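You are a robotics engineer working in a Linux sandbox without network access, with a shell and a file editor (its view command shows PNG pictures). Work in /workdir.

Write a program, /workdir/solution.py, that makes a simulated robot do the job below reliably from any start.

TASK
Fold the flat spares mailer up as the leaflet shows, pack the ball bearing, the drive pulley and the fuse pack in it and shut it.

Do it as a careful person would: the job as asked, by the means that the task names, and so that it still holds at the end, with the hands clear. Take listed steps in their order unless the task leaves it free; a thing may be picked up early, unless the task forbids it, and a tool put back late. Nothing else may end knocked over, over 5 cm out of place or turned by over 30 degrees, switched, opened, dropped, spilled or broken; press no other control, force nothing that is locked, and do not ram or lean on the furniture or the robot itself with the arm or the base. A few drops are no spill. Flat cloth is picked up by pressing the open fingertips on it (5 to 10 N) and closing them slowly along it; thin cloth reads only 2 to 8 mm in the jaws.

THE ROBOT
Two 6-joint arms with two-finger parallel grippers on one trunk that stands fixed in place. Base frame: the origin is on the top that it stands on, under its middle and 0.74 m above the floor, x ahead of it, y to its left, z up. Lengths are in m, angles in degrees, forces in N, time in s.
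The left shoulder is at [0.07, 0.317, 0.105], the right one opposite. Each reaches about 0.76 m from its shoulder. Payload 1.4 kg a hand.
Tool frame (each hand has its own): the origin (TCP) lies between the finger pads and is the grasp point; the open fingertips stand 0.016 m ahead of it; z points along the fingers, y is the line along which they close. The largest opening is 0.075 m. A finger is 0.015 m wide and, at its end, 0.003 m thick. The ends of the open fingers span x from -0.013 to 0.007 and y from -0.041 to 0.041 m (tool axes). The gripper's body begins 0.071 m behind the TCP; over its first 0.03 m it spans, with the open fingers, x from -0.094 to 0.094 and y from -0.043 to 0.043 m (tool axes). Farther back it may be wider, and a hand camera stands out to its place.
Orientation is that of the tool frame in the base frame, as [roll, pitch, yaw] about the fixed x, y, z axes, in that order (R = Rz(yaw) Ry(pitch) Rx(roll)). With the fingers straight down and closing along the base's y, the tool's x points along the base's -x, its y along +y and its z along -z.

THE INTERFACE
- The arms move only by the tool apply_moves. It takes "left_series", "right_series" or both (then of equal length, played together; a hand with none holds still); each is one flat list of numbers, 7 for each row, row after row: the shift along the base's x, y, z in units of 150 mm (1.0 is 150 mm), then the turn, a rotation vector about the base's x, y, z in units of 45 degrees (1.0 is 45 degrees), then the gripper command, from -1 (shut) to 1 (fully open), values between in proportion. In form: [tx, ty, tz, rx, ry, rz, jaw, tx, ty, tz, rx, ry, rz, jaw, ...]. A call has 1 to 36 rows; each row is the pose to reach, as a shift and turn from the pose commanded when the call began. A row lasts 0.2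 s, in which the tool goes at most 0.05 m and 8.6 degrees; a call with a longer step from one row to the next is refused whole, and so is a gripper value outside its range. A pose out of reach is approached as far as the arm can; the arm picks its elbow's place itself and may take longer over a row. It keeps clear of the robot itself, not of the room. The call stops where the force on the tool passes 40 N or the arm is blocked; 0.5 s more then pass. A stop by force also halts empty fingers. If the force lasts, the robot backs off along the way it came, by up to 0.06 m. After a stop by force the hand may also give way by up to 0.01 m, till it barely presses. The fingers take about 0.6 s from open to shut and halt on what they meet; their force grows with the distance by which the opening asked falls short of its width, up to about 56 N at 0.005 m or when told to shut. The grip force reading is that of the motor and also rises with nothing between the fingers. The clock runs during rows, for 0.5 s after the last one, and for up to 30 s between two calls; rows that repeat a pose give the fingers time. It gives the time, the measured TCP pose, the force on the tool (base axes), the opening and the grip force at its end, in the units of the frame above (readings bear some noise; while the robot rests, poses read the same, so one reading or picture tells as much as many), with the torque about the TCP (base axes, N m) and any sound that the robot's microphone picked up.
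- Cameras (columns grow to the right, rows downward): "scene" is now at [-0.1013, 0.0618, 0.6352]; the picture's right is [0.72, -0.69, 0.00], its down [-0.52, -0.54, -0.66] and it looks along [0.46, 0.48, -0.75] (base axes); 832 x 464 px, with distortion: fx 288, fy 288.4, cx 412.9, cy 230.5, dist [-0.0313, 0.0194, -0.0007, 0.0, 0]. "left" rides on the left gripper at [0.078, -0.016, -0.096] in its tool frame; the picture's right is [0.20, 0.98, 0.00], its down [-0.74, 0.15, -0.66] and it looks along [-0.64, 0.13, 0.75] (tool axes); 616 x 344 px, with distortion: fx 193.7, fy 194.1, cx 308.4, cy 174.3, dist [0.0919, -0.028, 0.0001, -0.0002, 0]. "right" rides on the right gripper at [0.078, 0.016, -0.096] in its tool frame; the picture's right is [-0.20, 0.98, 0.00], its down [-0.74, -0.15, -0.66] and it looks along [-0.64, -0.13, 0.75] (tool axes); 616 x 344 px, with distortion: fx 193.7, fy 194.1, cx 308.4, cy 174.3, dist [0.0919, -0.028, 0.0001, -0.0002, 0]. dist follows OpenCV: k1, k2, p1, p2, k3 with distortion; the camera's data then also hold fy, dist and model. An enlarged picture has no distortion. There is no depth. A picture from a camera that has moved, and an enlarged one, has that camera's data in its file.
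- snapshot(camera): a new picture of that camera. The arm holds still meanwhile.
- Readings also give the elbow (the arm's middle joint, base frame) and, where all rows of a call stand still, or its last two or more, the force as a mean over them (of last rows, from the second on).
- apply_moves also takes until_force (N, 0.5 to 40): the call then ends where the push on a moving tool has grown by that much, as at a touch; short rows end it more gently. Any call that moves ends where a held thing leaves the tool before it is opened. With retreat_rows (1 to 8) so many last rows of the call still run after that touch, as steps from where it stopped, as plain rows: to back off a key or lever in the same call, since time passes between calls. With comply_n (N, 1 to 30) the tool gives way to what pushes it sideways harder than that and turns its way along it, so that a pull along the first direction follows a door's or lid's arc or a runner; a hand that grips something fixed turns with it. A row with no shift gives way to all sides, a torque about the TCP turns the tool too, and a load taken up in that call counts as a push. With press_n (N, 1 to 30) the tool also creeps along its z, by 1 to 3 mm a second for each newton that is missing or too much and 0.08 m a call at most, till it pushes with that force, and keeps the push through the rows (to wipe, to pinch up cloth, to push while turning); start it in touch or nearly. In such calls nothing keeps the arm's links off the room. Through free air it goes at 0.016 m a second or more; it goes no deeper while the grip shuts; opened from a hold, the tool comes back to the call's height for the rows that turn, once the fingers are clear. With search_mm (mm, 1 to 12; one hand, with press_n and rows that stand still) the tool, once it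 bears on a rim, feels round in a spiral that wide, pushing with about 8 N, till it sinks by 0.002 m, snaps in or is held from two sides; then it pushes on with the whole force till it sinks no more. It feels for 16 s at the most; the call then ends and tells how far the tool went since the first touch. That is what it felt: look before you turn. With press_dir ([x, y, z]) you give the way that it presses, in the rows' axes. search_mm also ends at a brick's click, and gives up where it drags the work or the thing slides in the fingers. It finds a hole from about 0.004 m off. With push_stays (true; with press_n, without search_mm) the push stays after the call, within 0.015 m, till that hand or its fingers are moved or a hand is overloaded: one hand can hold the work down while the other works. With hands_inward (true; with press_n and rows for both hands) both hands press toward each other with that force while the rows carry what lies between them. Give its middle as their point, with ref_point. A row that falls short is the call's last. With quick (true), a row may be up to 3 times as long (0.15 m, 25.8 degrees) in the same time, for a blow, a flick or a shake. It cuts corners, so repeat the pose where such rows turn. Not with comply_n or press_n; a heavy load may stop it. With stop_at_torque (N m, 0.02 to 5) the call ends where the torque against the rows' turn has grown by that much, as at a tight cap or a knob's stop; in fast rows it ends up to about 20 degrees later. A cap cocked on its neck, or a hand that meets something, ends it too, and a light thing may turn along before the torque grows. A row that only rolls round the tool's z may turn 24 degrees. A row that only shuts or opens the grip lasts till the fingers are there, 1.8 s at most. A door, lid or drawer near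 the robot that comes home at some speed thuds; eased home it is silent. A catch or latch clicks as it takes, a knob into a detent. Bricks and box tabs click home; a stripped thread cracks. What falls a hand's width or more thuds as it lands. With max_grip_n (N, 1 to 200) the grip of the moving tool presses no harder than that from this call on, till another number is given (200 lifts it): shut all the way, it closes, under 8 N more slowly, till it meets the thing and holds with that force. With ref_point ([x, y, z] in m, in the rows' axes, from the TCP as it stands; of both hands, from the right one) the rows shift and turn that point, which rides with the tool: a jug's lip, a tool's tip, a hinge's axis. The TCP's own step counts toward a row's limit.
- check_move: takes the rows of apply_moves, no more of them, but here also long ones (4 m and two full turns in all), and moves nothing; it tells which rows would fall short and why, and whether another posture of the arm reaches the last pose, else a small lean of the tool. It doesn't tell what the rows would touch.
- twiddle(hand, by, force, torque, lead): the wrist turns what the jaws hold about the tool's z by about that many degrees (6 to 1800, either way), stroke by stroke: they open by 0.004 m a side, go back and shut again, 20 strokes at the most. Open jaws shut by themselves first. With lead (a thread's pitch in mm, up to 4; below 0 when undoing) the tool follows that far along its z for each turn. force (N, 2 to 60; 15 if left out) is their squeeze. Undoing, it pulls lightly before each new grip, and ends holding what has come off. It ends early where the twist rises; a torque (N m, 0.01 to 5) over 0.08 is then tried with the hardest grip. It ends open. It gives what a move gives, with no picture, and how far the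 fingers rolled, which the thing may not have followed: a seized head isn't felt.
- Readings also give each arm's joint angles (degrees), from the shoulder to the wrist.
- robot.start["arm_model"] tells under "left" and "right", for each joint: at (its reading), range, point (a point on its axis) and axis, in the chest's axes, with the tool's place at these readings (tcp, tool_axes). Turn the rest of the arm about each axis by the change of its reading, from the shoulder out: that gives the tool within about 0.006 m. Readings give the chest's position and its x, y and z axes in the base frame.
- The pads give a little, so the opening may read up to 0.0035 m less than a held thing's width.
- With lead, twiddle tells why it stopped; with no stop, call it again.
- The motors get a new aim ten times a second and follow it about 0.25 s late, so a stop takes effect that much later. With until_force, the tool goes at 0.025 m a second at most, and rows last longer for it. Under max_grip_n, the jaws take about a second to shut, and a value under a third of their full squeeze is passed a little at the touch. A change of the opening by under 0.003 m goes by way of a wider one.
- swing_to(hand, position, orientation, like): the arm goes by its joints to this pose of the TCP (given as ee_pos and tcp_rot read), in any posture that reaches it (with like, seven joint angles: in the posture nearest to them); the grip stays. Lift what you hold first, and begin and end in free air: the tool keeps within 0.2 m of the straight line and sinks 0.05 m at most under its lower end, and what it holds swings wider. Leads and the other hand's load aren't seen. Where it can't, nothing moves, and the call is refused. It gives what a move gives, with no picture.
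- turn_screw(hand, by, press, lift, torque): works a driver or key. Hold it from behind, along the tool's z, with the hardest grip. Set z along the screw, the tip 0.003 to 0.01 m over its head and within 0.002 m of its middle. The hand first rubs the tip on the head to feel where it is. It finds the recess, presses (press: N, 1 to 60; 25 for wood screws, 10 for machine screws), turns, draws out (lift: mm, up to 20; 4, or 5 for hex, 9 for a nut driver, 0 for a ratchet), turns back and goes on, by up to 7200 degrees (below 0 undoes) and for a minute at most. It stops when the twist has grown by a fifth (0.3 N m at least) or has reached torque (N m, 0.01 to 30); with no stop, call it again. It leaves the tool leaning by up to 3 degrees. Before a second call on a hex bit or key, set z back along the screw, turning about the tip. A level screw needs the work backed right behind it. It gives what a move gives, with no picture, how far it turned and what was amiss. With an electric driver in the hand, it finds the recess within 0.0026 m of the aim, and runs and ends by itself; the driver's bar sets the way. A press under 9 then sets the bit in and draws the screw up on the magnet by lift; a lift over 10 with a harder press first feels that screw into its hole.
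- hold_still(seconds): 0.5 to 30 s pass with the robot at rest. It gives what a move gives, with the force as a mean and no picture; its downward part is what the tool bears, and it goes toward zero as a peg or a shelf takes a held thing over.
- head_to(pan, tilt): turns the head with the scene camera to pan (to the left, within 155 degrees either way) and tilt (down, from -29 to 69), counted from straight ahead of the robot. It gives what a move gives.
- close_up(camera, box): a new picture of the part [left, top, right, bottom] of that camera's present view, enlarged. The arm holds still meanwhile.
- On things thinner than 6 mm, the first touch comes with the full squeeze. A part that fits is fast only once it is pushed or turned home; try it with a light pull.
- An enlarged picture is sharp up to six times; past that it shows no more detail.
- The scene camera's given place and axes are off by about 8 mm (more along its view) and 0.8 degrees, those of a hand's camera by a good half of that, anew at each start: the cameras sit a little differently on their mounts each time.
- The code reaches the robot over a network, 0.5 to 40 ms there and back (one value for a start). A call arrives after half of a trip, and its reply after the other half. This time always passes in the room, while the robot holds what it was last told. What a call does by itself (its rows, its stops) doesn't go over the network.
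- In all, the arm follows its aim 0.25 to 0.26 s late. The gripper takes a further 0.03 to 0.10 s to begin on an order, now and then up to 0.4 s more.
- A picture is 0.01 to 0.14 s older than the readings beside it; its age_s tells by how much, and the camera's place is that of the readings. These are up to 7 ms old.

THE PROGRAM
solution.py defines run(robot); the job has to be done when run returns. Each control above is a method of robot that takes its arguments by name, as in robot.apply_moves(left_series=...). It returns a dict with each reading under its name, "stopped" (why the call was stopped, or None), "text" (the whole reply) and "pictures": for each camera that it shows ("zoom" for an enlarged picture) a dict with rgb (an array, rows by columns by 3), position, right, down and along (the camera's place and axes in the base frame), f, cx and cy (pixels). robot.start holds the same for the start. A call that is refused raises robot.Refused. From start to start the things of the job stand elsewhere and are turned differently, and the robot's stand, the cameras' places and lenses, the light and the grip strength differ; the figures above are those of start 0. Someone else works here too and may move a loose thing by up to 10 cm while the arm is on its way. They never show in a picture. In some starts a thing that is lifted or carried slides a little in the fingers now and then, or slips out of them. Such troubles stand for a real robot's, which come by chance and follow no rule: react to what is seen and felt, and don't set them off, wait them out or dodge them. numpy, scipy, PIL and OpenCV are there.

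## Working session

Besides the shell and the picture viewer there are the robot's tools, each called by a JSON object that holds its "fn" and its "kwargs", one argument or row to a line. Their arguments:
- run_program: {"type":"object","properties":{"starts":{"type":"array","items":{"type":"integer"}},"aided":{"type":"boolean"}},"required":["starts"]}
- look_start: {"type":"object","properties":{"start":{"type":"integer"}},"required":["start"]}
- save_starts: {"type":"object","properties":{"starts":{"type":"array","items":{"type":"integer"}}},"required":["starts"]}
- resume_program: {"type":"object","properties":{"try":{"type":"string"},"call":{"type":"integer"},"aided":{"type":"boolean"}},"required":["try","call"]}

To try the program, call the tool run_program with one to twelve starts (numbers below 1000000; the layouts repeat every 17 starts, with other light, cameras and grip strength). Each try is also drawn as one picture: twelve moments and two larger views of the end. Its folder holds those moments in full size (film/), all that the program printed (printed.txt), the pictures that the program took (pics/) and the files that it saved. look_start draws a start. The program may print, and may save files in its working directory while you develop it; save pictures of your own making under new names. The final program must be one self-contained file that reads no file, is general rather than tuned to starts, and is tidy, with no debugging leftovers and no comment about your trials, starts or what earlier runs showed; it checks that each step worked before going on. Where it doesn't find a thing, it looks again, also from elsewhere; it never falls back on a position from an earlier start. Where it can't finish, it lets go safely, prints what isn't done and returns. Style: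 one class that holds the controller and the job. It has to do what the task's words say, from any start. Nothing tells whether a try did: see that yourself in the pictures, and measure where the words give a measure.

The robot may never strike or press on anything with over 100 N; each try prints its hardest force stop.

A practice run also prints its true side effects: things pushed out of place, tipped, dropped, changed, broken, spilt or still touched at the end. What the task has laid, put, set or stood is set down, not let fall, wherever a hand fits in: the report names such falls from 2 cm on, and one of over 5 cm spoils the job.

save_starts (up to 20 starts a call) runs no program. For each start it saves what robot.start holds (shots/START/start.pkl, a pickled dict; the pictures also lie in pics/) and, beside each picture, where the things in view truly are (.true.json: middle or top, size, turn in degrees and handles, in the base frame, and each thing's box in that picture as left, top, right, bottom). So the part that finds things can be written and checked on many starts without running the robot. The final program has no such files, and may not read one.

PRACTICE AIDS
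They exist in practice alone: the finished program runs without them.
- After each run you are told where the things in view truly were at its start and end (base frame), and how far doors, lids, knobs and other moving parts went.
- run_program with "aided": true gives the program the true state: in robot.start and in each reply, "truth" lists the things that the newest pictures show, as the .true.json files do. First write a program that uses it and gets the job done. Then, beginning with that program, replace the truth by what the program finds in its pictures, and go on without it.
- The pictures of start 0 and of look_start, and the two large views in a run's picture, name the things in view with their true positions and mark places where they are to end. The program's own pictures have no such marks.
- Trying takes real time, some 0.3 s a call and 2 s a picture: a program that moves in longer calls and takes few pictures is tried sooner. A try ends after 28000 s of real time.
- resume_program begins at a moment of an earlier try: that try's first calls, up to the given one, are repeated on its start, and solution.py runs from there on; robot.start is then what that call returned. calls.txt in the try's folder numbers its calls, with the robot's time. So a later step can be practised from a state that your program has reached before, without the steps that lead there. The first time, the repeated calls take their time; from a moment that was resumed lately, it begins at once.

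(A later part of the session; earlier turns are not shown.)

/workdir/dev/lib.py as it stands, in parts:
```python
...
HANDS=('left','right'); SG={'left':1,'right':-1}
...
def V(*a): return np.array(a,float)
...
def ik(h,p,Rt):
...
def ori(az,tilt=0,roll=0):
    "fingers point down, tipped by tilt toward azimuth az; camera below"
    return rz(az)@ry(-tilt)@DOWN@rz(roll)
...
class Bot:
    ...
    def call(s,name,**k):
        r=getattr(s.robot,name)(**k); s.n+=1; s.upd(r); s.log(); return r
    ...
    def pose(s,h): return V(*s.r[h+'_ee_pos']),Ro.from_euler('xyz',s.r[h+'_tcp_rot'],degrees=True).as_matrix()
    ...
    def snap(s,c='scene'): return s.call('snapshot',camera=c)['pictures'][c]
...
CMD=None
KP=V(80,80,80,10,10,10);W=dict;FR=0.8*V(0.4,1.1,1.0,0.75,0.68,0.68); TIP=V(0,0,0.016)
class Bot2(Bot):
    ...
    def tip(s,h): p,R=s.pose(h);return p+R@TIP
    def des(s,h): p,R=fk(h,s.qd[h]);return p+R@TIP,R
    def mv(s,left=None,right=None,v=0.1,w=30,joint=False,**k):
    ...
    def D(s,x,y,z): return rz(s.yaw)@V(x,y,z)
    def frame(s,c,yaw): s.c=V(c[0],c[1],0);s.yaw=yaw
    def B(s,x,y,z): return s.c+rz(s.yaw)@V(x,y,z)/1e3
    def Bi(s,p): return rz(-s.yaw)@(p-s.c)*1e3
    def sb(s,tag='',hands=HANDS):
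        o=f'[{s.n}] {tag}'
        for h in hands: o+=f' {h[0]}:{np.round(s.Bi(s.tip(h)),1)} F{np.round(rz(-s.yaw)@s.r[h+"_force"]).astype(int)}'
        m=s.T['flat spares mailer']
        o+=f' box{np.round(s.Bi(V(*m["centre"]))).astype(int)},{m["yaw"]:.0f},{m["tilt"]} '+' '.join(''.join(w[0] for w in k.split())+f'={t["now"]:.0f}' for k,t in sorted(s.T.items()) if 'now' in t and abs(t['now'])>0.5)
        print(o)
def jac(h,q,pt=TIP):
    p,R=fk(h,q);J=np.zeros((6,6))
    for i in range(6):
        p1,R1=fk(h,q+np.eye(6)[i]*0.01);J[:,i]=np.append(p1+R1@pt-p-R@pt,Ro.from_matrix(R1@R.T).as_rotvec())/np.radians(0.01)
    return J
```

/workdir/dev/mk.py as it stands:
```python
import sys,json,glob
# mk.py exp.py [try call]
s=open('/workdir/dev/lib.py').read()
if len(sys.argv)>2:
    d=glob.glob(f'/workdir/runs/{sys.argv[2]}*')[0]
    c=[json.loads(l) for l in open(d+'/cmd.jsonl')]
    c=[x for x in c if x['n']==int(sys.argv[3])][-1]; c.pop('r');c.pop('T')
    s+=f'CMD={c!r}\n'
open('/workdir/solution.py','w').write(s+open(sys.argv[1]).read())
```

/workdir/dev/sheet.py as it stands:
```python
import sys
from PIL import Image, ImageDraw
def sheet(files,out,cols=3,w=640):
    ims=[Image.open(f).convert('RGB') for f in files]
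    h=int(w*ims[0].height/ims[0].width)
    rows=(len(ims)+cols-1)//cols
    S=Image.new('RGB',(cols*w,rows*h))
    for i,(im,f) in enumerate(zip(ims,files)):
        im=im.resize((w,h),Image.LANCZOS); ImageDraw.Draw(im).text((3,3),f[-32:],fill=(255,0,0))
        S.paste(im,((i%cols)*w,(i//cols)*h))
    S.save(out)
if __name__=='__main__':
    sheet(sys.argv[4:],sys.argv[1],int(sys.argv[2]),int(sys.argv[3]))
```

{"fn": "run_program", "kwargs": {
  "starts": [11],
  "aided": true
}}

```text
start 11: the program ran to its end; ended at 23 s after 21 calls; force stops 0; side effects: kit box is still touched; picture: runs/008_start11/film.png
truly, at the start (base frame, m): flat spares mailer middle [0.339, 0.046, 0.002], turned 49.0 degrees; ball bearing middle [0.626, 0.148, 0.009], turned -39.0 degrees; flat spares mailer inside top [0.337, 0.047, 0.003], turned 49.0 degrees; drive pulley middle [0.221, -0.181, 0.009], turned -166.0 degrees; fuse pack middle [0.43, 0.354, 0.009], turned -70.0 degrees; flat spares mailer right back ear middle [0.343, 0.194, 0.002], turned to 0.0 degrees (shut 90.0, open 0.0); flat spares mailer right lid wing middle [0.267, 0.246, 0.002], turned to 0.0 degrees (shut 90.0, open 0.0); flat spares mailer right side middle [0.414, 0.134, 0.002], turned to 0.0 degrees (shut 90.0, open 0.0); flat spares mailer left front ear middle [0.336, -0.103, 0.002], turned to -0.0 degrees (shut 90.0, open 0.0); flat spares mailer back wall middle [0.268, 0.107, 0.002], turned to -0.0 degrees (shut 90.0, open 0.0); flat spares mailer lid middle [0.201, 0.164, 0.002], turned to -0.0 degrees (shut 90.0, open 0.0); flat spares mailer right front ear middle [0.486, 0.072, 0.002], turned to -0.0 degrees (shut 90.0, open 0.0); flat spares mailer inner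 wall middle [0.451, -0.05, 0.002], turned to -0.0 degrees (shut 90.0, open 0.0); flat spares mailer wall top middle [0.43, -0.032, 0.002], turned to -0.0 degrees (shut 90.0, open 0.0); flat spares mailer lid flap middle [0.137, 0.218, 0.002], turned to 0.0 degrees (shut 90.0, open 0.0); flat spares mailer front wall middle [0.409, -0.015, 0.002], turned to -0.0 degrees (shut 90.0, open 0.0)
truly, at the end (base frame, m): flat spares mailer middle [0.339, 0.046, 0.002], turned 49.0 degrees; ball bearing middle [0.626, 0.148, 0.009], turned -39.0 degrees; flat spares mailer inside top [0.337, 0.047, 0.003], turned 49.0 degrees; drive pulley middle [0.221, -0.181, 0.009], turned -166.0 degrees; fuse pack middle [0.43, 0.354, 0.009], turned -70.0 degrees; flat spares mailer left side middle [0.263, -0.042, 0.002], turned to 0.0 degrees (shut 90.0, open 0.0); flat spares mailer right side middle [0.414, 0.134, 0.002], turned to 0.1 degrees (shut 90.0, open 0.0); flat spares mailer back wall middle [0.268, 0.107, 0.002], turned to 0.1 degrees (shut 90.0, open 0.0); flat spares mailer right back ear middle [0.343, 0.194, 0.002], turned to 0.1 degrees (shut 90.0, open 0.0); flat spares mailer left front ear middle [0.336, -0.103, 0.002], turned to -0.0 degrees (shut 90.0, open 0.0); flat spares mailer left back ear middle [0.193, 0.019, 0.002], turned to 0.1 degrees (shut 90.0, open 0.0); flat spares mailer front wall middle [0.409, -0.015, 0.002], turned to -0.0 degrees (shut 90.0, open 0.0); flat spares mailer right front ear middle [0.486, 0.072, 0.002], turned to -0.0 degrees (shut 90.0, open 0.0); flat spares mailer wall top middle [0.43, -0.032, 0.002], turned to -0.0 degrees (shut 90.0, open 0.0); flat spares mailer lid middle [0.201, 0.164, 0.002], turned to -0.0 degrees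 (shut 90.0, open 0.0); flat spares mailer right lid wing middle [0.267, 0.246, 0.002], turned to -0.0 degrees (shut 90.0, open 0.0)
truly, parts that move: flat spares mailer right back ear turns from 90 (shut) to 0 (open) degrees: 0 at the start, 0 to 0.1 on the way, 0.1 at the end; flat spares mailer right lid wing turns from 90 (shut) to 0 (open) degrees: 0 at the start, 0 to 0 on the way, -0 at the end; flat spares mailer right side turns from 90 (shut) to 0 (open) degrees: 0 at the start, 0 to 0.1 on the way, 0.1 at the end; flat spares mailer left front ear turns from 90 (shut) to 0 (open) degrees: -0 at the start, -0 to -0 on the way, -0 at the end; flat spares mailer back wall turns from 90 (shut) to 0 (open) degrees: -0 at the start, -0 to 0.1 on the way, 0.1 at the end; flat spares mailer lid turns from 90 (shut) to 0 (open) degrees: -0 at the start, -0 to -0 on the way, -0 at the end; flat spares mailer right front ear turns from 90 (shut) to 0 (open) degrees: -0 at the start, -0 to -0 on the way, -0 at the end; flat spares mailer inner wall turns from 90 (shut) to 0 (open) degrees: -0 at the start, -0 to -0 on the way, -0 at the end
[1]  l:[42.2 19.9 37.6] F[ 2 -7  2] r:[-129.     0.6   49.1] F[5 1 2] box[0 0 2],49,0 
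[2] [22.6577  0.     10.5655] l:[40.5 22.9 10.3] F[1 0 3] r:[-131.7   -1.    16.7] F[0 1 3] box[0 0 2],49,0 
[3]  l:[39.7 26.6  1.1] F[ 0  0 24] r:[-127.2   -0.3   10.4] F[-3  2 11] box[0 0 2],49,0 
[5] (-146, 0) r:[-119.2    1.5   14.9] F[-5  1 -1] box[0 0 2],49,0 
[6] (-143, 0) r:[-96.7   5.8  23.9] F[-6  0 -1] box[0 0 2],49,0 
[7] (-143, 0) r:[-84.4   7.9  31.7] F[-5  0  0] box[0 0 2],49,0 
[8] (-143, 3) r:[-78.2   8.8  37.1] F[-1  0 -4] box[0 0 2],49,0 
[9] (-143, 6) r:[-72.2  10.   48.4] F[ 1  0 -4] box[0 0 2],49,0 
[10] (-142, 10) r:[-79.6   8.1  45.4] F[ 0  1 -4] box[0 0 2],49,0 
[13] (-140, 15) r:[-91.2   5.3  40.4] F[-1  1 -4] box[0 0 2],49,0 
[14] (-134, 20) r:[-96.5   3.5  38.1] F[-6  0 -3] box[0 0 2],49,0 
[15] (-125, 25) r:[-96.1   0.7  37.7] F[-6  0 -2] box[0 0 2],49,0 
[16] (-110, 30) r:[-81.8   0.8  43.3] F[-7  0 -2] box[0 0 2],49,0 
[19] (-95, 35) r:[-66.3   0.3  47.8] F[-7  0 -2] box[0 0 2],49,0 
[20] (-85, 35) r:[-57.4   0.6  46.9] F[-7  0 -3] box[0 0 2],49,0 
[21] (-130, 35) r:[-106.3   -1.2   44.5] F[ 6 -1  1] box[0 0 2],49,0
```

```bash
cd /workdir && cat > dev/e5.py <<'E'
def run(robot):
    b=Bot2(robot,CMD);b.frame((0.339,0.046),49.3);B=b.B;D=b.D;yaw=b.yaw
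    R=ori(yaw,25,-90);j=0.05;o=R@V(0,j/2,0);o*=np.sign(o[2])
    z0=b.Bi(b.tip('right')-o)[2]
    b.snap()
    for x in (-142,-136,-130,-124):
        b.mv(right=W(p=B(x,0,z0)+o,F=D(0,0,-2)),v=0.02);b.sb(x,['right'])
    x0=b.Bi(b.tip('right')-o)[0]
    for x,z,f in ((0,0,5),(0,0,8),(0,3,8),(0,6,8),(1,10,6),(3,15,4),(9,20,2),(18,25,1),(33,30,1),(48,35,1),(58,35,1),(0,35,0)):
        b.mv(right=W(p=B(x0+x,0,z0+z)+o,F=D(f,0,-2*(z==0))),v=0.04);b.sb((x,z),['right'])
        if z in(10,30): b.snap('right');b.snap()
E
python3 dev/mk.py dev/e5.py 008 3
```

```text
(no output)
```

{"fn": "resume_program", "kwargs": {
  "try": "008_start11",
  "call": 3,
  "aided": true
}}

```text
start 11: the program ran to its end; ended at 24 s after 21 calls; force stops 0; side effects: kit box is still touched; picture: runs/009_start11/film.png
truly, at the start (base frame, m): flat spares mailer middle [0.339, 0.046, 0.002], turned 49.0 degrees; ball bearing middle [0.626, 0.148, 0.009], turned -39.0 degrees; flat spares mailer inside top [0.337, 0.047, 0.003], turned 49.0 degrees; drive pulley middle [0.221, -0.181, 0.009], turned -166.0 degrees; fuse pack middle [0.43, 0.354, 0.009], turned -70.0 degrees; flat spares mailer right back ear middle [0.343, 0.194, 0.002], turned to 0.0 degrees (shut 90.0, open 0.0); flat spares mailer right lid wing middle [0.267, 0.246, 0.002], turned to 0.0 degrees (shut 90.0, open 0.0); flat spares mailer right side middle [0.414, 0.134, 0.002], turned to 0.0 degrees (shut 90.0, open 0.0); flat spares mailer left front ear middle [0.336, -0.103, 0.002], turned to -0.0 degrees (shut 90.0, open 0.0); flat spares mailer back wall middle [0.268, 0.107, 0.002], turned to -0.0 degrees (shut 90.0, open 0.0); flat spares mailer lid middle [0.201, 0.164,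 0.002], turned to -0.0 degrees (shut 90.0, open 0.0); flat spares mailer right front ear middle [0.486, 0.072, 0.002], turned to -0.0 degrees (shut 90.0, open 0.0); flat spares mailer inner wall middle [0.451, -0.05, 0.002], turned to -0.0 degrees (shut 90.0, open 0.0); flat spares mailer wall top middle [0.43, -0.032, 0.002], turned to -0.0 degrees (shut 90.0, open 0.0); flat spares mailer lid flap middle [0.137, 0.218, 0.002], turned to 0.0 degrees (shut 90.0, open 0.0); flat spares mailer front wall middle [0.409, -0.015, 0.002], turned to -0.0 degrees (shut 90.0, open 0.0)
truly, at the end (base frame, m): flat spares mailer middle [0.339, 0.046, 0.002], turned 49.0 degrees; ball bearing middle [0.626, 0.148, 0.009], turned -39.0 degrees; flat spares mailer inside top [0.337, 0.047, 0.003], turned 49.0 degrees; drive pulley middle [0.221, -0.181, 0.009], turned -166.0 degrees; fuse pack middle [0.43, 0.354, 0.009], turned -70.0 degrees; flat spares mailer left side middle [0.263, -0.042, 0.002], turned to 0.0 degrees (shut 90.0, open 0.0); flat spares mailer right side middle [0.414, 0.134, 0.002], turned to 0.1 degrees (shut 90.0, open 0.0); flat spares mailer back wall middle [0.268, 0.107, 0.002], turned to 0.1 degrees (shut 90.0, open 0.0); flat spares mailer right back ear middle [0.343, 0.194, 0.002], turned to 0.1 degrees (shut 90.0, open 0.0); flat spares mailer left back ear middle [0.193, 0.019, 0.002], turned to 0.1 degrees (shut 90.0, open 0.0); flat spares mailer left front ear middle [0.336, -0.103, 0.002], turned to 0.0 degrees (shut 90.0, open 0.0); flat spares mailer front wall middle [0.409, -0.015, 0.002], turned to -0.0 degrees (shut 90.0, open 0.0); flat spares mailer right front ear middle [0.486, 0.072, 0.002], turned to -0.0 degrees (shut 90.0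, open 0.0); flat spares mailer wall top middle [0.43, -0.032, 0.002], turned to -0.0 degrees (shut 90.0, open 0.0); flat spares mailer lid middle [0.201, 0.164, 0.002], turned to -0.0 degrees (shut 90.0, open 0.0); flat spares mailer right lid wing middle [0.267, 0.246, 0.002], turned to -0.0 degrees (shut 90.0, open 0.0)
truly, parts that move: flat spares mailer right back ear turns from 90 (shut) to 0 (open) degrees: 0 at the start, 0 to 0.1 on the way, 0.1 at the end; flat spares mailer right lid wing turns from 90 (shut) to 0 (open) degrees: 0 at the start, 0 to 0 on the way, -0 at the end; flat spares mailer right side turns from 90 (shut) to 0 (open) degrees: 0 at the start, 0 to 0.1 on the way, 0.1 at the end; flat spares mailer left front ear turns from 90 (shut) to 0 (open) degrees: -0 at the start, -0 to -0 on the way, 0 at the end; flat spares mailer back wall turns from 90 (shut) to 0 (open) degrees: -0 at the start, -0 to 0.1 on the way, 0.1 at the end; flat spares mailer lid turns from 90 (shut) to 0 (open) degrees: -0 at the start, -0 to -0 on the way, -0 at the end; flat spares mailer right front ear turns from 90 (shut) to 0 (open) degrees: -0 at the start, -0 to -0 on the way, -0 at the end; flat spares mailer inner wall turns from 90 (shut) to 0 (open) degrees: -0 at the start, -0 to -0 on the way, -0 at the end
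[5] -142 r:[-127.1   -0.3    9.9] F[-9  2  7] box[0 0 2],49,0 
[6] -136 r:[-126.7    0.1    9.5] F[-11   2   8] box[0 0 2],49,0 
[7] -130 r:[-126.5   -0.1    8.9] F[-12   3  11] box[0 0 2],49,0 
[8] -124 r:[-126.2   -0.1    8.4] F[-13   3  12] box[0 0 2],49,0 
[9] (0, 0) r:[-120.3    2.4   12.2] F[4 1 1] box[0 0 2],49,0 
[10] (0, 0) r:[-119.3    2.5   13. ] F[0 0 0] box[0 0 2],49,0 
[11] (0, 3) r:[-110.9    3.1   20.9] F[ 0  0 -4] box[0 0 2],49,0 
[12] (0, 6) r:[-81.3   8.1  47. ] F[ 0  0 -4] box[0 0 2],49,0 
[13] (1, 10) r:[-85.3   7.1  46.1] F[-1 -1 -4] box[0 0 2],49,0 
[16] (3, 15) r:[-96.2   3.   40.3] F[-1  0 -5] box[0 0 2],49,0 
[17] (9, 20) r:[-102.7    1.8   40.1] F[-5  0 -3] box[0 0 2],49,0 
[18] (18, 25) r:[-103.4    1.2   36.6] F[-7  0 -2] box[0 0 2],49,0 
[19] (33, 30) r:[-88.2   0.4  42.1] F[-6  1 -2] box[0 0 2],49,0 
[22] (48, 35) r:[-72.4   1.3  48.3] F[-6  0 -2] box[0 0 2],49,0 
[23] (58, 35) r:[-63.1   1.5  47.1] F[-6  0 -2] box[0 0 2],49,0 
[24] (0, 35) r:[-125.    -0.3   46. ] F[ 7 -1  0] box[0 0 2],49,0
```

```bash
cd /workdir && python3 - <<'E'
import sys,glob; sys.path.insert(0,'dev')
from lib import *
from scipy.optimize import least_squares
np.set_printoptions(precision=1)
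for runs in (['005_start4'],['005_start10'],['005_start11'],['006_start11','007_start11','008_start11','009_start11']):
  for h in HANDS:
    A=[]
    for run in runs:
      for l in map(json.loads,open(f'runs/{run}/cmd.jsonl')):
        r=l['r'];q=ik(h,V(*r[h+'_ee_pos']),Ro.from_euler('xyz',r[h+'_tcp_rot'],degrees=True).as_matrix());qc=ik(h,V(*l[h][0]),Ro.from_rotvec(l[h][1]).as_matrix())
        A.append((np.radians(q-qc),jac(h,q,V(0,0,0)),V(*r[h+'_force']),V(*r[h+'_moment'])))
        if run[:3]=='009' and h=='right' and l['n']<13:print(l['n'],q,q-qc,A[-1][2],A[-1][3]*10)
    f=lambda k:np.concatenate([np.linalg.pinv(J[:3].T)@(k*d)-F for d,J,F,M in A]+[(k/KP-1)*0.5])
    r=least_squares(f,KP);print(runs[0],h,r.x,r.fun.std())
E
python3 dev/sheet.py view/a.png 3 660 runs/009_start11/film/0[012]* 
```

```text
005_start4 left [ 28.1  26.5 149.   13.   -2.    8.5] 0.9872782259421831
005_start4 right [ 43.8  34.6 187.6  20.9   3.3  46.7] 2.198869125802473
005_start10 left [ 69.6  28.  203.8  -0.7   0.5  42.8] 1.2865345505000398
005_start10 right [ 84.5  32.  200.8  34.9  23.7   8.1] 2.72071229571182
005_start11 left [ 23.2  40.5 157.2  30.5  -6.9  11.3] 1.67399902355753
005_start11 right [ 34.5  20.8 214.   22.8  -4.6  -6.7] 1.1895990635779183
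006_start11 left [91.  82.8 96.4 19.5 -5.9 22.9] 0.9673055923905348
4 [ 62.9  -4.4 137.7  23.1  -5.7 -77.7] [-0.  -1.4 -1.8  2.9  0.3  0.6] [-4.2 -0.8 12.6] [-2.2  4.1 -0.6]
5 [ 62.8  -3.9 137.   23.8  -5.7 -77.7] [ 0.7 -2.   0.5  0.2 -0.8  0.6] [-7.1 -5.2  6.6] [-0.7  0.9 -0.4]
6 [ 62.8  -2.9 135.7  25.4  -5.5 -77.8] [ 0.9 -2.3  0.4  2.2 -1.3  0.9] [-8.1 -6.9  7.9] [-1.5  1.9 -1. ]
7 [ 62.7  -1.8 134.3  27.   -5.3 -77.7] [ 1.1 -2.5  0.3  4.2 -1.2  1.2] [-10.1  -7.1  11.2] [-1.9  2.8 -1.1]
8 [ 62.4  -1.  133.2  28.2  -5.  -77.8] [ 1.1 -3.   0.4  5.5 -0.9  1.3] [-10.6  -8.1  11.9] [-2.3  2.7 -0.6]
9 [ 62.9  -4.3 137.7  21.2  -5.4 -77.6] [-0.3  1.2 -0.5  3.9  0.7  0.4] [1.9 3.6 1.4] [-1.3  2.   0.5]
10 [ 62.8  -4.6 138.1  20.5  -5.3 -77.7] [-0.3  1.1  0.6  7.1  1.1  1.1] [ 0.1 -0.3  0.2] [-1.4  1.8  0.5]
11 [ 62.8  -5.3 137.9  18.9  -5.8 -77.8] [-0.3  1.2  2.1  5.7  1.2  1.1] [ 0.5 -0.1 -3.7] [-0.9  1.3 -0.1]
12 [ 62.8  -5.9 136.1  13.9  -6.3 -78.3] [-0.3  0.9  1.5 -0.   0.7  0.7] [ 0.4  0.  -4.4] [0.3 1.1 0.3]
006_start11 right [ 55.3  53.2 103.4  17.3   6.3 -42.1] 1.8525156459494965
```

```bash
cd /workdir && cat > dev/e4.py <<'E'
def run(robot):
    b=Bot2(robot,CMD);m=b.T['flat spares mailer'];b.frame(m['centre'],m['yaw']);B=b.B;D=b.D;yaw=b.yaw
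    R=ori(yaw,58,-90);j=0.075;o=R@V(0,j/2,0);o*=np.sign(o[2])
    b.mv(left=W(p=V(.3,.5,.12)))
    b.mv(left=W(p=B(50,-20,40),R=ori(yaw-120,10),j=0),right=W(p=B(-160,0,40)+o,R=R,j=j),joint=True);b.sb()
    b.mv(left=W(p=B(50,-20,10)),right=W(p=B(-160,0,10)+o));b.sb(b.Bi(o+b.c))
    b.mv(left=W(p=B(50,-20,4),F=D(0,0,-20)),right=W(p=B(-160,0,-12)+o),v=0.02);b.sb()
    z0=b.Bi(b.tip('right')-o)[2]
    b.snap()
    for x in (-152,-144,-136,-128,-122):
        b.mv(right=W(p=B(x,0,z0-3)+o),v=0.02);b.sb(x,['right'])
        x0=b.Bi(b.tip('right')-o)[0]
        if x-x0>9: break
    for x,z in ((9,3),(9,8),(9,14),(12,20),(20,25),(33,30),(48,35),(58,35),(0,35)):
        b.mv(right=W(p=B(x0+x,0,z0+z)+o),v=0.04);b.sb((x,z),['right'])
        if z in(14,30): b.snap('right');b.snap()
E
python3 dev/mk.py dev/e4.py
```

```text
(no output)
```

{"fn": "run_program", "kwargs": {
  "starts": [2],
  "aided": true
}}

```text
start 2: the program ran to its end; ended at 27 s after 23 calls; force stops 0; side effects: kit box is still touched; picture: runs/010_start2/film.png
truly, at the start (base frame, m): flat spares mailer middle [0.254, 0.2, 0.002], turned 94.0 degrees; ball bearing middle [0.405, 0.453, 0.009], turned 162.0 degrees; flat spares mailer inside top [0.252, 0.199, 0.003], turned 94.0 degrees; drive pulley middle [0.432, -0.058, 0.009], turned 132.0 degrees; fuse pack middle [0.292, 0.459, 0.009], turned -107.0 degrees; leaflet middle [0.094, 0.65, 0.133], turned 77.0 degrees; flat spares mailer right side middle [0.245, 0.315, 0.002], turned to 0.0 degrees (shut 90.0, open 0.0); flat spares mailer right back ear middle [0.153, 0.308, 0.002], turned to 0.0 degrees (shut 90.0, open 0.0); flat spares mailer right front ear middle [0.34, 0.322, 0.002], turned to -0.0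 degrees (shut 90.0, open 0.0); flat spares mailer right lid wing middle [0.062, 0.291, 0.002], turned to 0.0 degrees (shut 90.0, open 0.0); flat spares mailer left front ear middle [0.357, 0.091, 0.002], turned to -0.0 degrees (shut 90.0, open 0.0); flat spares mailer left side middle [0.262, 0.084, 0.002], turned to 0.0 degrees (shut 90.0, open 0.0); flat spares mailer back wall middle [0.161, 0.193, 0.002], turned to -0.0 degrees (shut 90.0, open 0.0)
truly, at the end (base frame, m): flat spares mailer middle [0.254, 0.2, 0.002], turned 94.0 degrees; ball bearing middle [0.405, 0.453, 0.009], turned 162.0 degrees; flat spares mailer inside top [0.252, 0.2, 0.003], turned 94.0 degrees; fuse pack middle [0.292, 0.459, 0.009], turned -107.0 degrees; flat spares mailer right side middle [0.245, 0.315, 0.002], turned to 0.1 degrees (shut 90.0, open 0.0); flat spares mailer left side middle [0.262, 0.084, 0.002], turned to 0.0 degrees (shut 90.0, open 0.0); flat spares mailer front wall middle [0.347, 0.207, 0.002], turned to 0.0 degrees (shut 90.0, open 0.0); flat spares mailer right front ear middle [0.34, 0.322, 0.002], turned to 0.0 degrees (shut 90.0, open 0.0); flat spares mailer left front ear middle [0.357, 0.092, 0.002], turned to 0.0 degrees (shut 90.0, open 0.0); flat spares mailer back wall middle [0.161, 0.193, 0.002], turned to 0.1 degrees (shut 90.0, open 0.0); flat spares mailer left back ear middle [0.17, 0.078, 0.002], turned to 0.0 degrees (shut 90.0, open 0.0); flat spares mailer wall top middle [0.374, 0.209, 0.002], turned to -0.0 degrees (shut 90.0, open 0.0); flat spares mailer right back ear middle [0.153, 0.308, 0.002], turned to 0.1 degrees (shut 90.0, open 0.0); flat spares mailer inner wall middle [0.401, 0.211, 0.002], turned to -0.0 degrees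 (shut 90.0, open 0.0); flat spares mailer lid middle [0.073, 0.186, 0.002], turned to -0.0 degrees (shut 90.0, open 0.0); flat spares mailer left lid wing middle [0.078, 0.081, 0.002], turned to -0.0 degrees (shut 90.0, open 0.0)
truly, parts that move: flat spares mailer right side turns from 90 (shut) to 0 (open) degrees: 0 at the start, 0 to 0.1 on the way, 0.1 at the end; flat spares mailer right back ear turns from 90 (shut) to 0 (open) degrees: 0 at the start, 0 to 0.1 on the way, 0.1 at the end; flat spares mailer right front ear turns from 90 (shut) to 0 (open) degrees: -0 at the start, -0 to -0 on the way, 0 at the end; flat spares mailer right lid wing turns from 90 (shut) to 0 (open) degrees: 0 at the start, 0 to 0 on the way, 0 at the end; flat spares mailer left front ear turns from 90 (shut) to 0 (open) degrees: -0 at the start, -0 to -0 on the way, 0 at the end; flat spares mailer left side turns from 90 (shut) to 0 (open) degrees: 0 at the start, 0 to 0.1 on the way, 0 at the end; flat spares mailer back wall turns from 90 (shut) to 0 (open) degrees: -0 at the start, -0 to 0.1 on the way, 0.1 at the end; flat spares mailer front wall turns from 90 (shut) to 0 (open) degrees: -0 at the start, -0 to -0 on the way, 0 at the end
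  !! margin right 0.3 29 [  50.2546   -3.523   144.1901  -10.336    36.6868 -117.6976]
[2]  l:[ 50.6 -18.   39.8] F[ 0 -5  3] r:[-144.7    0.5   64.3] F[ 4 -5  0] box[0 0 2],94,0 
  !! margin right 0.3 0 [  50.2546    0.0653  145.9637  -14.8178   36.6868 -117.6976]
[3] [19.872   0.     31.8018] l:[ 51.1 -12.    9.4] F[ 0 -1  3] r:[-142.2    2.2   43. ] F[-7  3 10] box[0 0 2],94,0 
  !! margin right 0.3 0 [  50.2546    4.7774  147.8684  -20.5545   36.6868 -117.6976]
[4]  l:[ 50.7 -11.8   2. ] F[ 0 -1 23] r:[-133.7   -3.    43.7] F[-9  2 13] box[0 0 2],94,0 
[6] -152 r:[-130.4   -2.7   45. ] F[ 0 -1 -4] box[0 0 2],94,0 
[7] -144 r:[-123.2   -0.5   44.2] F[-7  4  3] box[0 0 2],94,0 
[8] -136 r:[-118.8   -1.6   44.2] F[-9  4  3] box[0 0 2],94,0 
[9] -128 r:[-112.1   -2.3   44.2] F[-11   5   6] box[0 0 2],94,0 
[10] -122 r:[-110.1   -2.6   44.6] F[-17   7  10] box[0 0 2],94,0 
[11] (9, 3) r:[-109.6   -3.3   44.4] F[-11   3   3] box[0 0 2],94,0 
[12] (9, 8) r:[-108.5   -3.2   45.3] F[-4  0 -3] box[0 0 2],94,0 
[13] (9, 14) r:[-104.3   -2.1   53.5] F[ 0  1 -5] box[0 0 2],94,0 
[16] (12, 20) r:[-100.1   -1.4   60.9] F[-1  0 -5] box[0 0 2],94,0 
[17] (20, 25) r:[-91.4   0.8  68.3] F[-6  3 -1] box[0 0 2],94,0 
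[18] (33, 30) r:[-78.1   1.3  75.1] F[-6  4 -1] box[0 0 2],94,0 
[21] (48, 35) r:[-62.8   0.5  79.4] F[-7  4  0] box[0 0 2],94,0 
[22] (58, 35) r:[-52.8   1.2  78.8] F[-6  3  1] box[0 0 2],94,0 
[23] (0, 35) r:[-109.    -2.    77.4] F[ 6 -3 -2] box[0 0 2],94,0
```

```bash
cd /workdir && ls runs/010_start2/pics/*.png runs/010_start2/film; python3 dev/sheet.py view/a.png 2 832 $(ls runs/010_start2/pics/*.png | grep -v 000_ | head -2)
```

```text
runs/010_start2/pics/000_left.png
runs/010_start2/pics/000_right.png
runs/010_start2/pics/000_scene.png
runs/010_start2/pics/006_scene.png
runs/010_start2/pics/016_right.png
runs/010_start2/pics/017_scene.png
runs/010_start2/pics/021_right.png
runs/010_start2/pics/022_scene.png

runs/010_start2/film:
00_0s.png
01_9s.png
02_9s.png
03_12s.png
04_12s.png
05_17s.png
06_17s.png
07_20s.png
08_20s.png
09_23s.png
10_23s.png
11_27s.png
```

View /workdir/view/a.png

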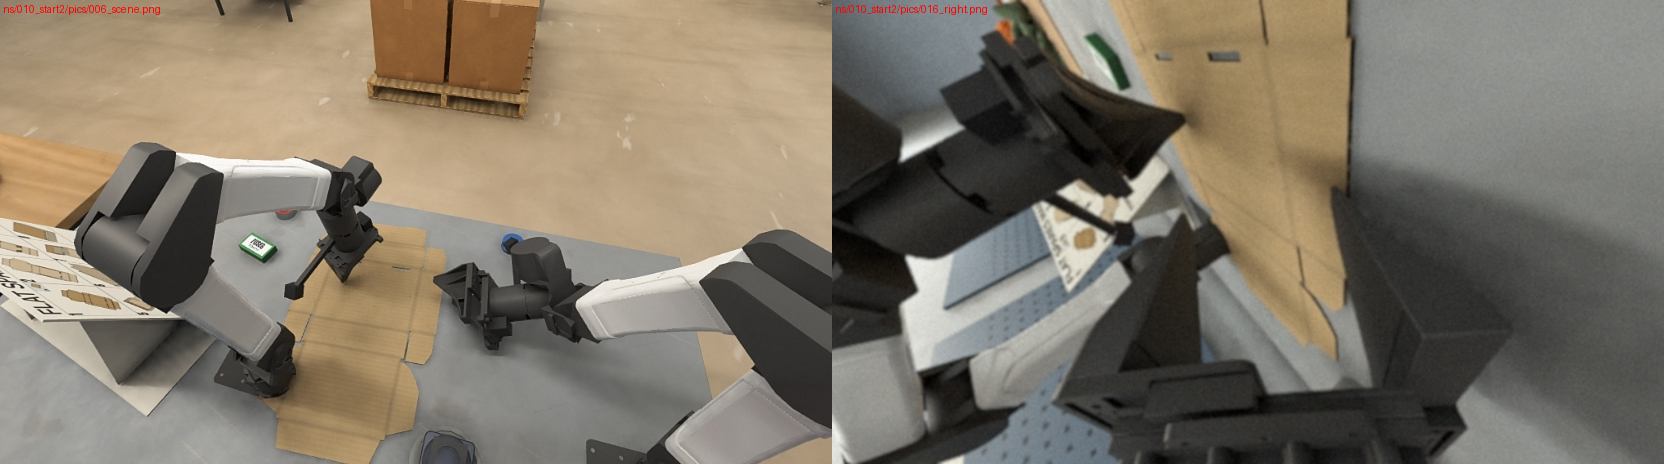

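```bash
cd /workdir && cat > dev/e5.py <<'E'
def run(robot):
    b=Bot2(robot,CMD);m=b.T['flat spares mailer'];b.frame(m['centre'],m['yaw']);B=b.B;D=b.D;yaw=b.yaw
    h='right'
    b.call('close_up',camera=h,box=[320,110,420,166]);b.snap()
    b.qd[h]=ik(h,*b.pose(h));b.sd[h]*=0;b.bias[h][:3]=D(8,0,-4)
    for fz in (-3,-1,0,1,2,3,4):
        b.mv(right=W(F=D(10,0,fz)));b.sb(fz,['right']);print(np.round(ik(h,*b.pose(h))-ik(h,*b.cmd[h]),1))
        if fz in (0,2):b.call('close_up',camera=h,box=[320,110,420,166]);b.snap()
E
python3 dev/mk.py dev/e5.py 010 10
```

```text
(no output)
```

{"fn": "resume_program", "kwargs": {
  "try": "010_start2",
  "call": 10,
  "aided": true
}}

```text
start 2: the program ran to its end; ended at 23 s after 13 calls; force stops 0; side effects: kit box is still touched; kit box left side is still touched; picture: runs/011_start2/film.png
truly, at the start (base frame, m): flat spares mailer middle [0.254, 0.2, 0.002], turned 94.0 degrees; ball bearing middle [0.405, 0.453, 0.009], turned 162.0 degrees; flat spares mailer inside top [0.252, 0.199, 0.003], turned 94.0 degrees; drive pulley middle [0.432, -0.058, 0.009], turned 132.0 degrees; fuse pack middle [0.292, 0.459, 0.009], turned -107.0 degrees; leaflet middle [0.094, 0.65, 0.133], turned 77.0 degrees; flat spares mailer right side middle [0.245, 0.315, 0.002], turned to 0.0 degrees (shut 90.0, open 0.0); flat spares mailer right back ear middle [0.153, 0.308, 0.002], turned to 0.0 degrees (shut 90.0, open 0.0); flat spares mailer right front ear middle [0.34, 0.322, 0.002], turned to -0.0 degrees (shut 90.0, open 0.0); flat spares mailer right lid wing middle [0.062, 0.291, 0.002], turned to 0.0 degrees (shut 90.0, open 0.0); flat spares mailer left front ear middle [0.357, 0.091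, 0.002], turned to -0.0 degrees (shut 90.0, open 0.0); flat spares mailer left side middle [0.262, 0.084, 0.002], turned to 0.0 degrees (shut 90.0, open 0.0); flat spares mailer back wall middle [0.161, 0.193, 0.002], turned to -0.0 degrees (shut 90.0, open 0.0)
truly, at the end (base frame, m): flat spares mailer middle [0.254, 0.201, 0.002], turned 94.0 degrees; ball bearing middle [0.405, 0.453, 0.009], turned 162.0 degrees; flat spares mailer inside top [0.252, 0.201, 0.003], turned 94.0 degrees; fuse pack middle [0.292, 0.459, 0.009], turned -107.0 degrees; flat spares mailer left side middle [0.263, 0.085, 0.002], turned to 1.6 degrees (shut 90.0, open 0.0); flat spares mailer right side middle [0.245, 0.316, 0.002], turned to 0.1 degrees (shut 90.0, open 0.0); flat spares mailer left front ear middle [0.358, 0.093, 0.002], turned to -0.0 degrees (shut 90.0, open 0.0); flat spares mailer front wall middle [0.347, 0.208, 0.002], turned to 0.0 degrees (shut 90.0, open 0.0); flat spares mailer right front ear middle [0.34, 0.323, 0.002], turned to 0.0 degrees (shut 90.0, open 0.0); flat spares mailer left back ear middle [0.17, 0.079, 0.002], turned to 0.0 degrees (shut 90.0, open 0.0); flat spares mailer back wall middle [0.161, 0.194, 0.002], turned to 0.1 degrees (shut 90.0, open 0.0); flat spares mailer wall top middle [0.374, 0.21, 0.002], turned to -0.0 degrees (shut 90.0, open 0.0); flat spares mailer right back ear middle [0.153, 0.309, 0.002], turned to 0.1 degrees (shut 90.0, open 0.0); flat spares mailer inner wall middle [0.401, 0.212, 0.002], turned to -0.0 degrees (shut 90.0, open 0.0); flat spares mailer left lid wing middle [0.078, 0.082, 0.002], turned to -0.0 degrees (shut 90.0, open 0.0); flat spares mailer lid middle [0.073, 0.187, 0.002], turned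 to -0.0 degrees (shut 90.0, open 0.0)
truly, parts that move: flat spares mailer right side turns from 90 (shut) to 0 (open) degrees: 0 at the start, 0 to 0.1 on the way, 0.1 at the end; flat spares mailer right back ear turns from 90 (shut) to 0 (open) degrees: 0 at the start, 0 to 0.1 on the way, 0.1 at the end; flat spares mailer right front ear turns from 90 (shut) to 0 (open) degrees: -0 at the start, -0 to -0 on the way, 0 at the end; flat spares mailer right lid wing turns from 90 (shut) to 0 (open) degrees: 0 at the start, 0 to 0 on the way, 0 at the end; flat spares mailer left front ear turns from 90 (shut) to 0 (open) degrees: -0 at the start, -0 to -0 on the way, -0 at the end; flat spares mailer left side turns from 90 (shut) to 0 (open) degrees: 0 at the start, 0 to 1.6 on the way, 1.6 at the end; flat spares mailer back wall turns from 90 (shut) to 0 (open) degrees: -0 at the start, -0 to 0.1 on the way, 0.1 at the end; flat spares mailer front wall turns from 90 (shut) to 0 (open) degrees: -0 at the start, -0 to -0 on the way, 0 at the end
[13] -3 r:[-109.3   -2.6   45.9] F[-9  1  5] box[0 0 2],94,0 
[-1.6 -0.6  0.8  2.6 -3.5  0.8]
[14] -1 r:[-109.1   -2.9   46.5] F[-7 -1  1] box[0 0 2],94,0 
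[-1.6 -0.1  1.3  5.1 -4.   1. ]
[15] 0 r:[-108.9   -3.1   46.9] F[-7 -1 -1] box[0 0 2],94,0 
[-1.6  0.2  1.6  6.2 -4.2  1.2]
[18] 1 r:[-108.9   -3.3   47.2] F[-7  0 -1] box[0 0 2],94,0 
[-1.6  0.5  1.8  7.4 -4.4  1.4]
[19] 2 r:[-108.7   -3.6   47.6] F[-8 -1  0] box[0 0 2],94,0 
[-1.7  0.8  2.1  8.5 -4.7  1.6]
[22] 3 r:[-108.6   -3.8   48. ] F[-9 -1 -2] box[0 0 2],94,0 
[-1.6  1.1  2.3  9.7 -4.9  1.8]
[23] 4 r:[-108.    -4.5   49.3] F[-9  0 -1] box[1 0 2],94,0 ls=2
[-1.7  1.4  2.6 10.4 -5.2  1.9]
```

```bash
cd /workdir && python3 dev/sheet.py view/a.png 3 600 runs/011_start2/pics/*zoom.png
```

```text
(no output)
```

View /workdir/view/a.png

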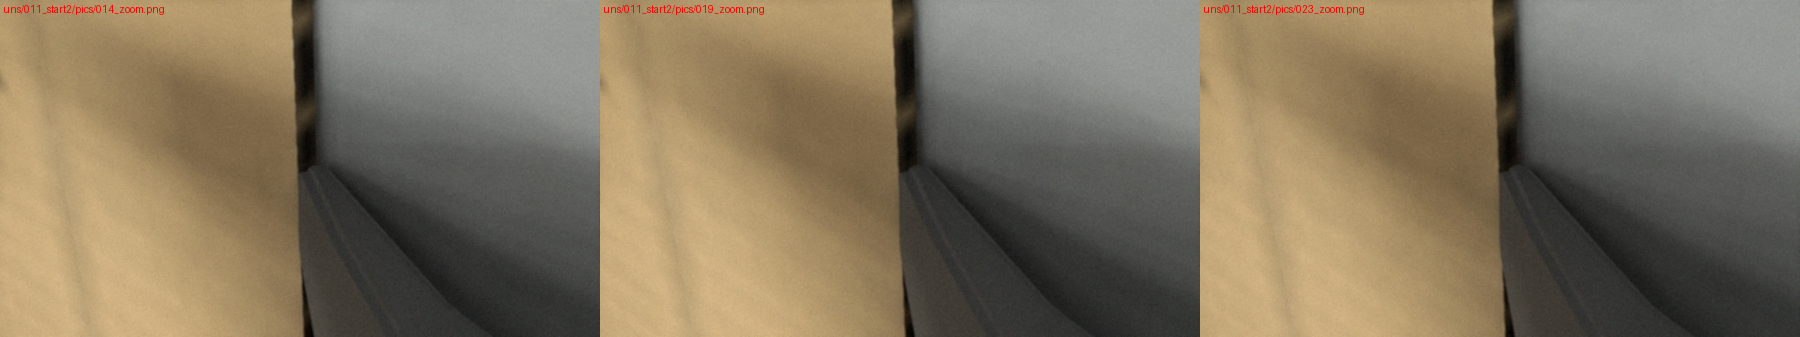

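```bash
cd /workdir && cat > dev/e5.py <<'E'
def run(robot):
    b=Bot2(robot,CMD);b.frame((0.254,0.2),94);B=b.B;D=b.D;yaw=b.yaw
    h='right';p0,R=b.des(h)
    for x,z,fx,fz in ((0,3,10,4),(0,6,10,4),(1,10,8,4),(3,14,6,3),(8,16,4,2),(16,18,3,1),(28,22,2,1),(40,28,2,0),(50,32,2,0),(0,30,0,0),(50,32,2,0),(62,30,2,0),(10,30,0,0),(50,32,2,0),(72,24,2,-1),(10,34,0,0)):
        b.mv(right=W(p=p0+D(x,0,z)/1e3,F=D(fx,0,fz)),v=0.05);b.sb((x,z),['right'])
        if z in(10,16,24):b.call('close_up',camera=h,box=[270,80,470,192]);b.snap()
    b.call('hold_still',seconds=5);b.sb()
    b.call('hold_still',seconds=15);b.sb()
E
python3 dev/mk.py dev/e5.py 011 23; tail -3 runs/011_start2/calls.txt
```

```text
21 21.9 s snapshot
22 22.7 s apply_moves
23 23.4 s apply_moves
```

{"fn": "resume_program", "kwargs": {
  "try": "011_start2",
  "call": 23,
  "aided": true
}}

```text
start 2: the program ran to its end; ended at 64 s after 24 calls; force stops 0; side effects: kit box is still touched; picture: runs/012_start2/film.png
truly, at the start (base frame, m): flat spares mailer middle [0.254, 0.2, 0.002], turned 94.0 degrees; ball bearing middle [0.405, 0.453, 0.009], turned 162.0 degrees; flat spares mailer inside top [0.252, 0.199, 0.003], turned 94.0 degrees; drive pulley middle [0.432, -0.058, 0.009], turned 132.0 degrees; fuse pack middle [0.292, 0.459, 0.009], turned -107.0 degrees; leaflet middle [0.094, 0.65, 0.133], turned 77.0 degrees; flat spares mailer right side middle [0.245, 0.315, 0.002], turned to 0.0 degrees (shut 90.0, open 0.0); flat spares mailer right back ear middle [0.153, 0.308, 0.002], turned to 0.0 degrees (shut 90.0, open 0.0); flat spares mailer right front ear middle [0.34, 0.322, 0.002], turned to -0.0 degrees (shut 90.0, open 0.0); flat spares mailer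 right lid wing middle [0.062, 0.291, 0.002], turned to 0.0 degrees (shut 90.0, open 0.0); flat spares mailer left front ear middle [0.357, 0.091, 0.002], turned to -0.0 degrees (shut 90.0, open 0.0); flat spares mailer left side middle [0.262, 0.084, 0.002], turned to 0.0 degrees (shut 90.0, open 0.0); flat spares mailer back wall middle [0.161, 0.193, 0.002], turned to -0.0 degrees (shut 90.0, open 0.0)
truly, at the end (base frame, m): flat spares mailer middle [0.255, 0.202, 0.002], turned 95.0 degrees; ball bearing middle [0.405, 0.453, 0.009], turned 162.0 degrees; flat spares mailer inside top [0.253, 0.202, 0.003], turned 95.0 degrees; drive pulley middle [0.432, -0.058, 0.009], turned 132.0 degrees; fuse pack middle [0.292, 0.459, 0.009], turned -107.0 degrees; flat spares mailer right side middle [0.245, 0.317, 0.002], turned to 0.1 degrees (shut 90.0, open 0.0); flat spares mailer left side middle [0.264, 0.087, 0.002], turned to 2.3 degrees (shut 90.0, open 0.0); flat spares mailer front wall middle [0.347, 0.21, 0.002], turned to 0.0 degrees (shut 90.0, open 0.0); flat spares mailer right front ear middle [0.34, 0.325, 0.002], turned to 0.0 degrees (shut 90.0, open 0.0); flat spares mailer left front ear middle [0.359, 0.095, 0.002], turned to -0.0 degrees (shut 90.0, open 0.0); flat spares mailer left back ear middle [0.172, 0.079, 0.002], turned to 0.0 degrees (shut 90.0, open 0.0); flat spares mailer back wall middle [0.162, 0.194, 0.002], turned to 0.1 degrees (shut 90.0, open 0.0); flat spares mailer wall top middle [0.375, 0.212, 0.002], turned to -0.0 degrees (shut 90.0, open 0.0); flat spares mailer right back ear middle [0.153, 0.309, 0.002], turned to 0.1 degrees (shut 90.0, open 0.0); flat spares mailer inner wall middle [0.402, 0.214, 0.002], turned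 to -0.0 degrees (shut 90.0, open 0.0); flat spares mailer left lid wing middle [0.08, 0.082, 0.002], turned to -0.0 degrees (shut 90.0, open 0.0)
truly, parts that move: flat spares mailer right side turns from 90 (shut) to 0 (open) degrees: 0 at the start, 0 to 0.1 on the way, 0.1 at the end; flat spares mailer right back ear turns from 90 (shut) to 0 (open) degrees: 0 at the start, 0 to 0.1 on the way, 0.1 at the end; flat spares mailer right front ear turns from 90 (shut) to 0 (open) degrees: -0 at the start, -0 to -0 on the way, 0 at the end; flat spares mailer right lid wing turns from 90 (shut) to 0 (open) degrees: 0 at the start, 0 to 0 on the way, 0 at the end; flat spares mailer left front ear turns from 90 (shut) to 0 (open) degrees: -0 at the start, -0 to -0 on the way, -0 at the end; flat spares mailer left side turns from 90 (shut) to 0 (open) degrees: 0 at the start, 0 to 17 on the way, 2.3 at the end; flat spares mailer back wall turns from 90 (shut) to 0 (open) degrees: -0 at the start, -0 to 0.1 on the way, 0.1 at the end; flat spares mailer front wall turns from 90 (shut) to 0 (open) degrees: 0 at the start, 0 to 0 on the way, 0 at the end
[24] (0, 3) r:[-107.    -5.2   54.4] F[-9  0 -5] box[1 0 2],95,0 ls=7
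[25] (0, 6) r:[-106.4   -5.2   58.6] F[-9  0 -7] box[2 0 2],95,0 ls=12
[26] (1, 10) r:[-105.7   -4.9   62.4] F[-10   1  -8] box[ 2 -1  2],95,0 ls=16
[29] (3, 14) r:[-102.1   -4.4   67.1] F[-3  1 -7] box[ 2 -1  2],95,0 ls=2
[30] (8, 16) r:[-82.   -2.6  99.1] F[-3  2  1] box[ 2 -1  2],95,0 ls=2
[33] (16, 18) r:[-82.6   1.   83.5] F[-5  3 -1] box[ 2 -1  2],95,0 ls=2
[34] (28, 22) r:[-72.2  -0.5  85.1] F[-6  3  0] box[ 2 -1  2],95,0 ls=2
[35] (40, 28) r:[-65.    0.1  80.1] F[-7  3 -1] box[ 2 -1  2],95,0 ls=2
[36] (50, 32) r:[-54.    0.7  84.8] F[-6  3 -1] box[ 2 -1  2],95,0 ls=2
[37] (0, 30) r:[-109.3   -3.9   73.3] F[ 5 -3 -1] box[ 2 -1  2],95,0 ls=2
[38] (50, 32) r:[-55.6   2.6  81.1] F[-6  2  1] box[ 2 -1  2],95,0 ls=2
[39] (62, 30) r:[-44.7   2.2  78.4] F[-6  4  1] box[ 2 -1  2],95,0 ls=2
[40] (10, 30) r:[-99.8  -5.   73.4] F[ 4 -4 -3] box[ 2 -1  2],95,0 ls=2
[41] (50, 32) r:[-56.6   2.   81.3] F[-5  2  1] box[ 2 -1  2],95,0 ls=2
[42] (72, 24) r:[-38.9   4.8  63. ] F[-6  2  1] box[ 2 -1  2],95,0 ls=2
[45] (10, 34) r:[-98.7  -3.7  79.4] F[ 6 -3 -2] box[ 2 -1  2],95,0 ls=2
[46]  l:[ 53.  -11.9   2. ] F[ 1 -1 24] r:[-100.4   -2.2   77.3] F[ 6 -3 -3] box[ 2 -1  2],95,0 ls=2
[47]  l:[ 53.  -11.9   2. ] F[ 0  0 24] r:[-101.8   -2.2   76.6] F[ 4 -2 -3] box[ 2 -1  2],95,0 ls=2
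```

```bash
cd /workdir && python3 dev/sheet.py view/a.png 3 600 runs/012_start2/pics/*zoom.png
```

```text
(no output)
```

View /workdir/view/a.png

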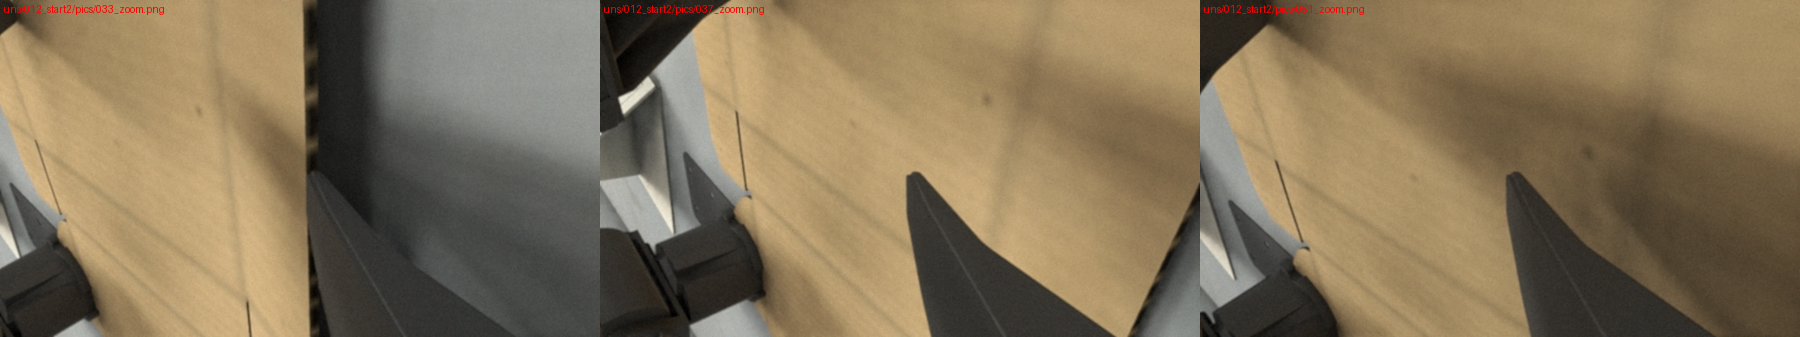

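```bash
cd /workdir && cat > dev/e5.py <<'E'
def run(robot):
    b=Bot2(robot,CMD);b.frame((0.254,0.2),94);B=b.B;D=b.D;yaw=b.yaw
    h='right';p0,R=b.des(h)
    for x,z,fx,fz in ((3,14,10,4),(6,18,10,3),(9,21,10,1),(12,24,8,-1),(16,26,6,-1),(28,26,3,0),(40,28,2,0),(50,32,2,0),(0,30,0,0),(50,32,2,0),(62,30,2,0),(10,30,0,0),(50,32,2,0),(74,23,2,-1),(10,34,0,0)):
        b.mv(right=W(p=p0+D(x,0,z)/1e3,F=D(fx,0,fz)),v=0.05);b.sb((x,z),['right'])
        if z in(24,23):b.call('close_up',camera=h,box=[270,80,470,192]);b.snap()
    b.call('hold_still',seconds=3);b.sb()
    b.call('hold_still',seconds=10);b.sb()
E
python3 dev/mk.py dev/e5.py 012 26
```

```text
(no output)
```

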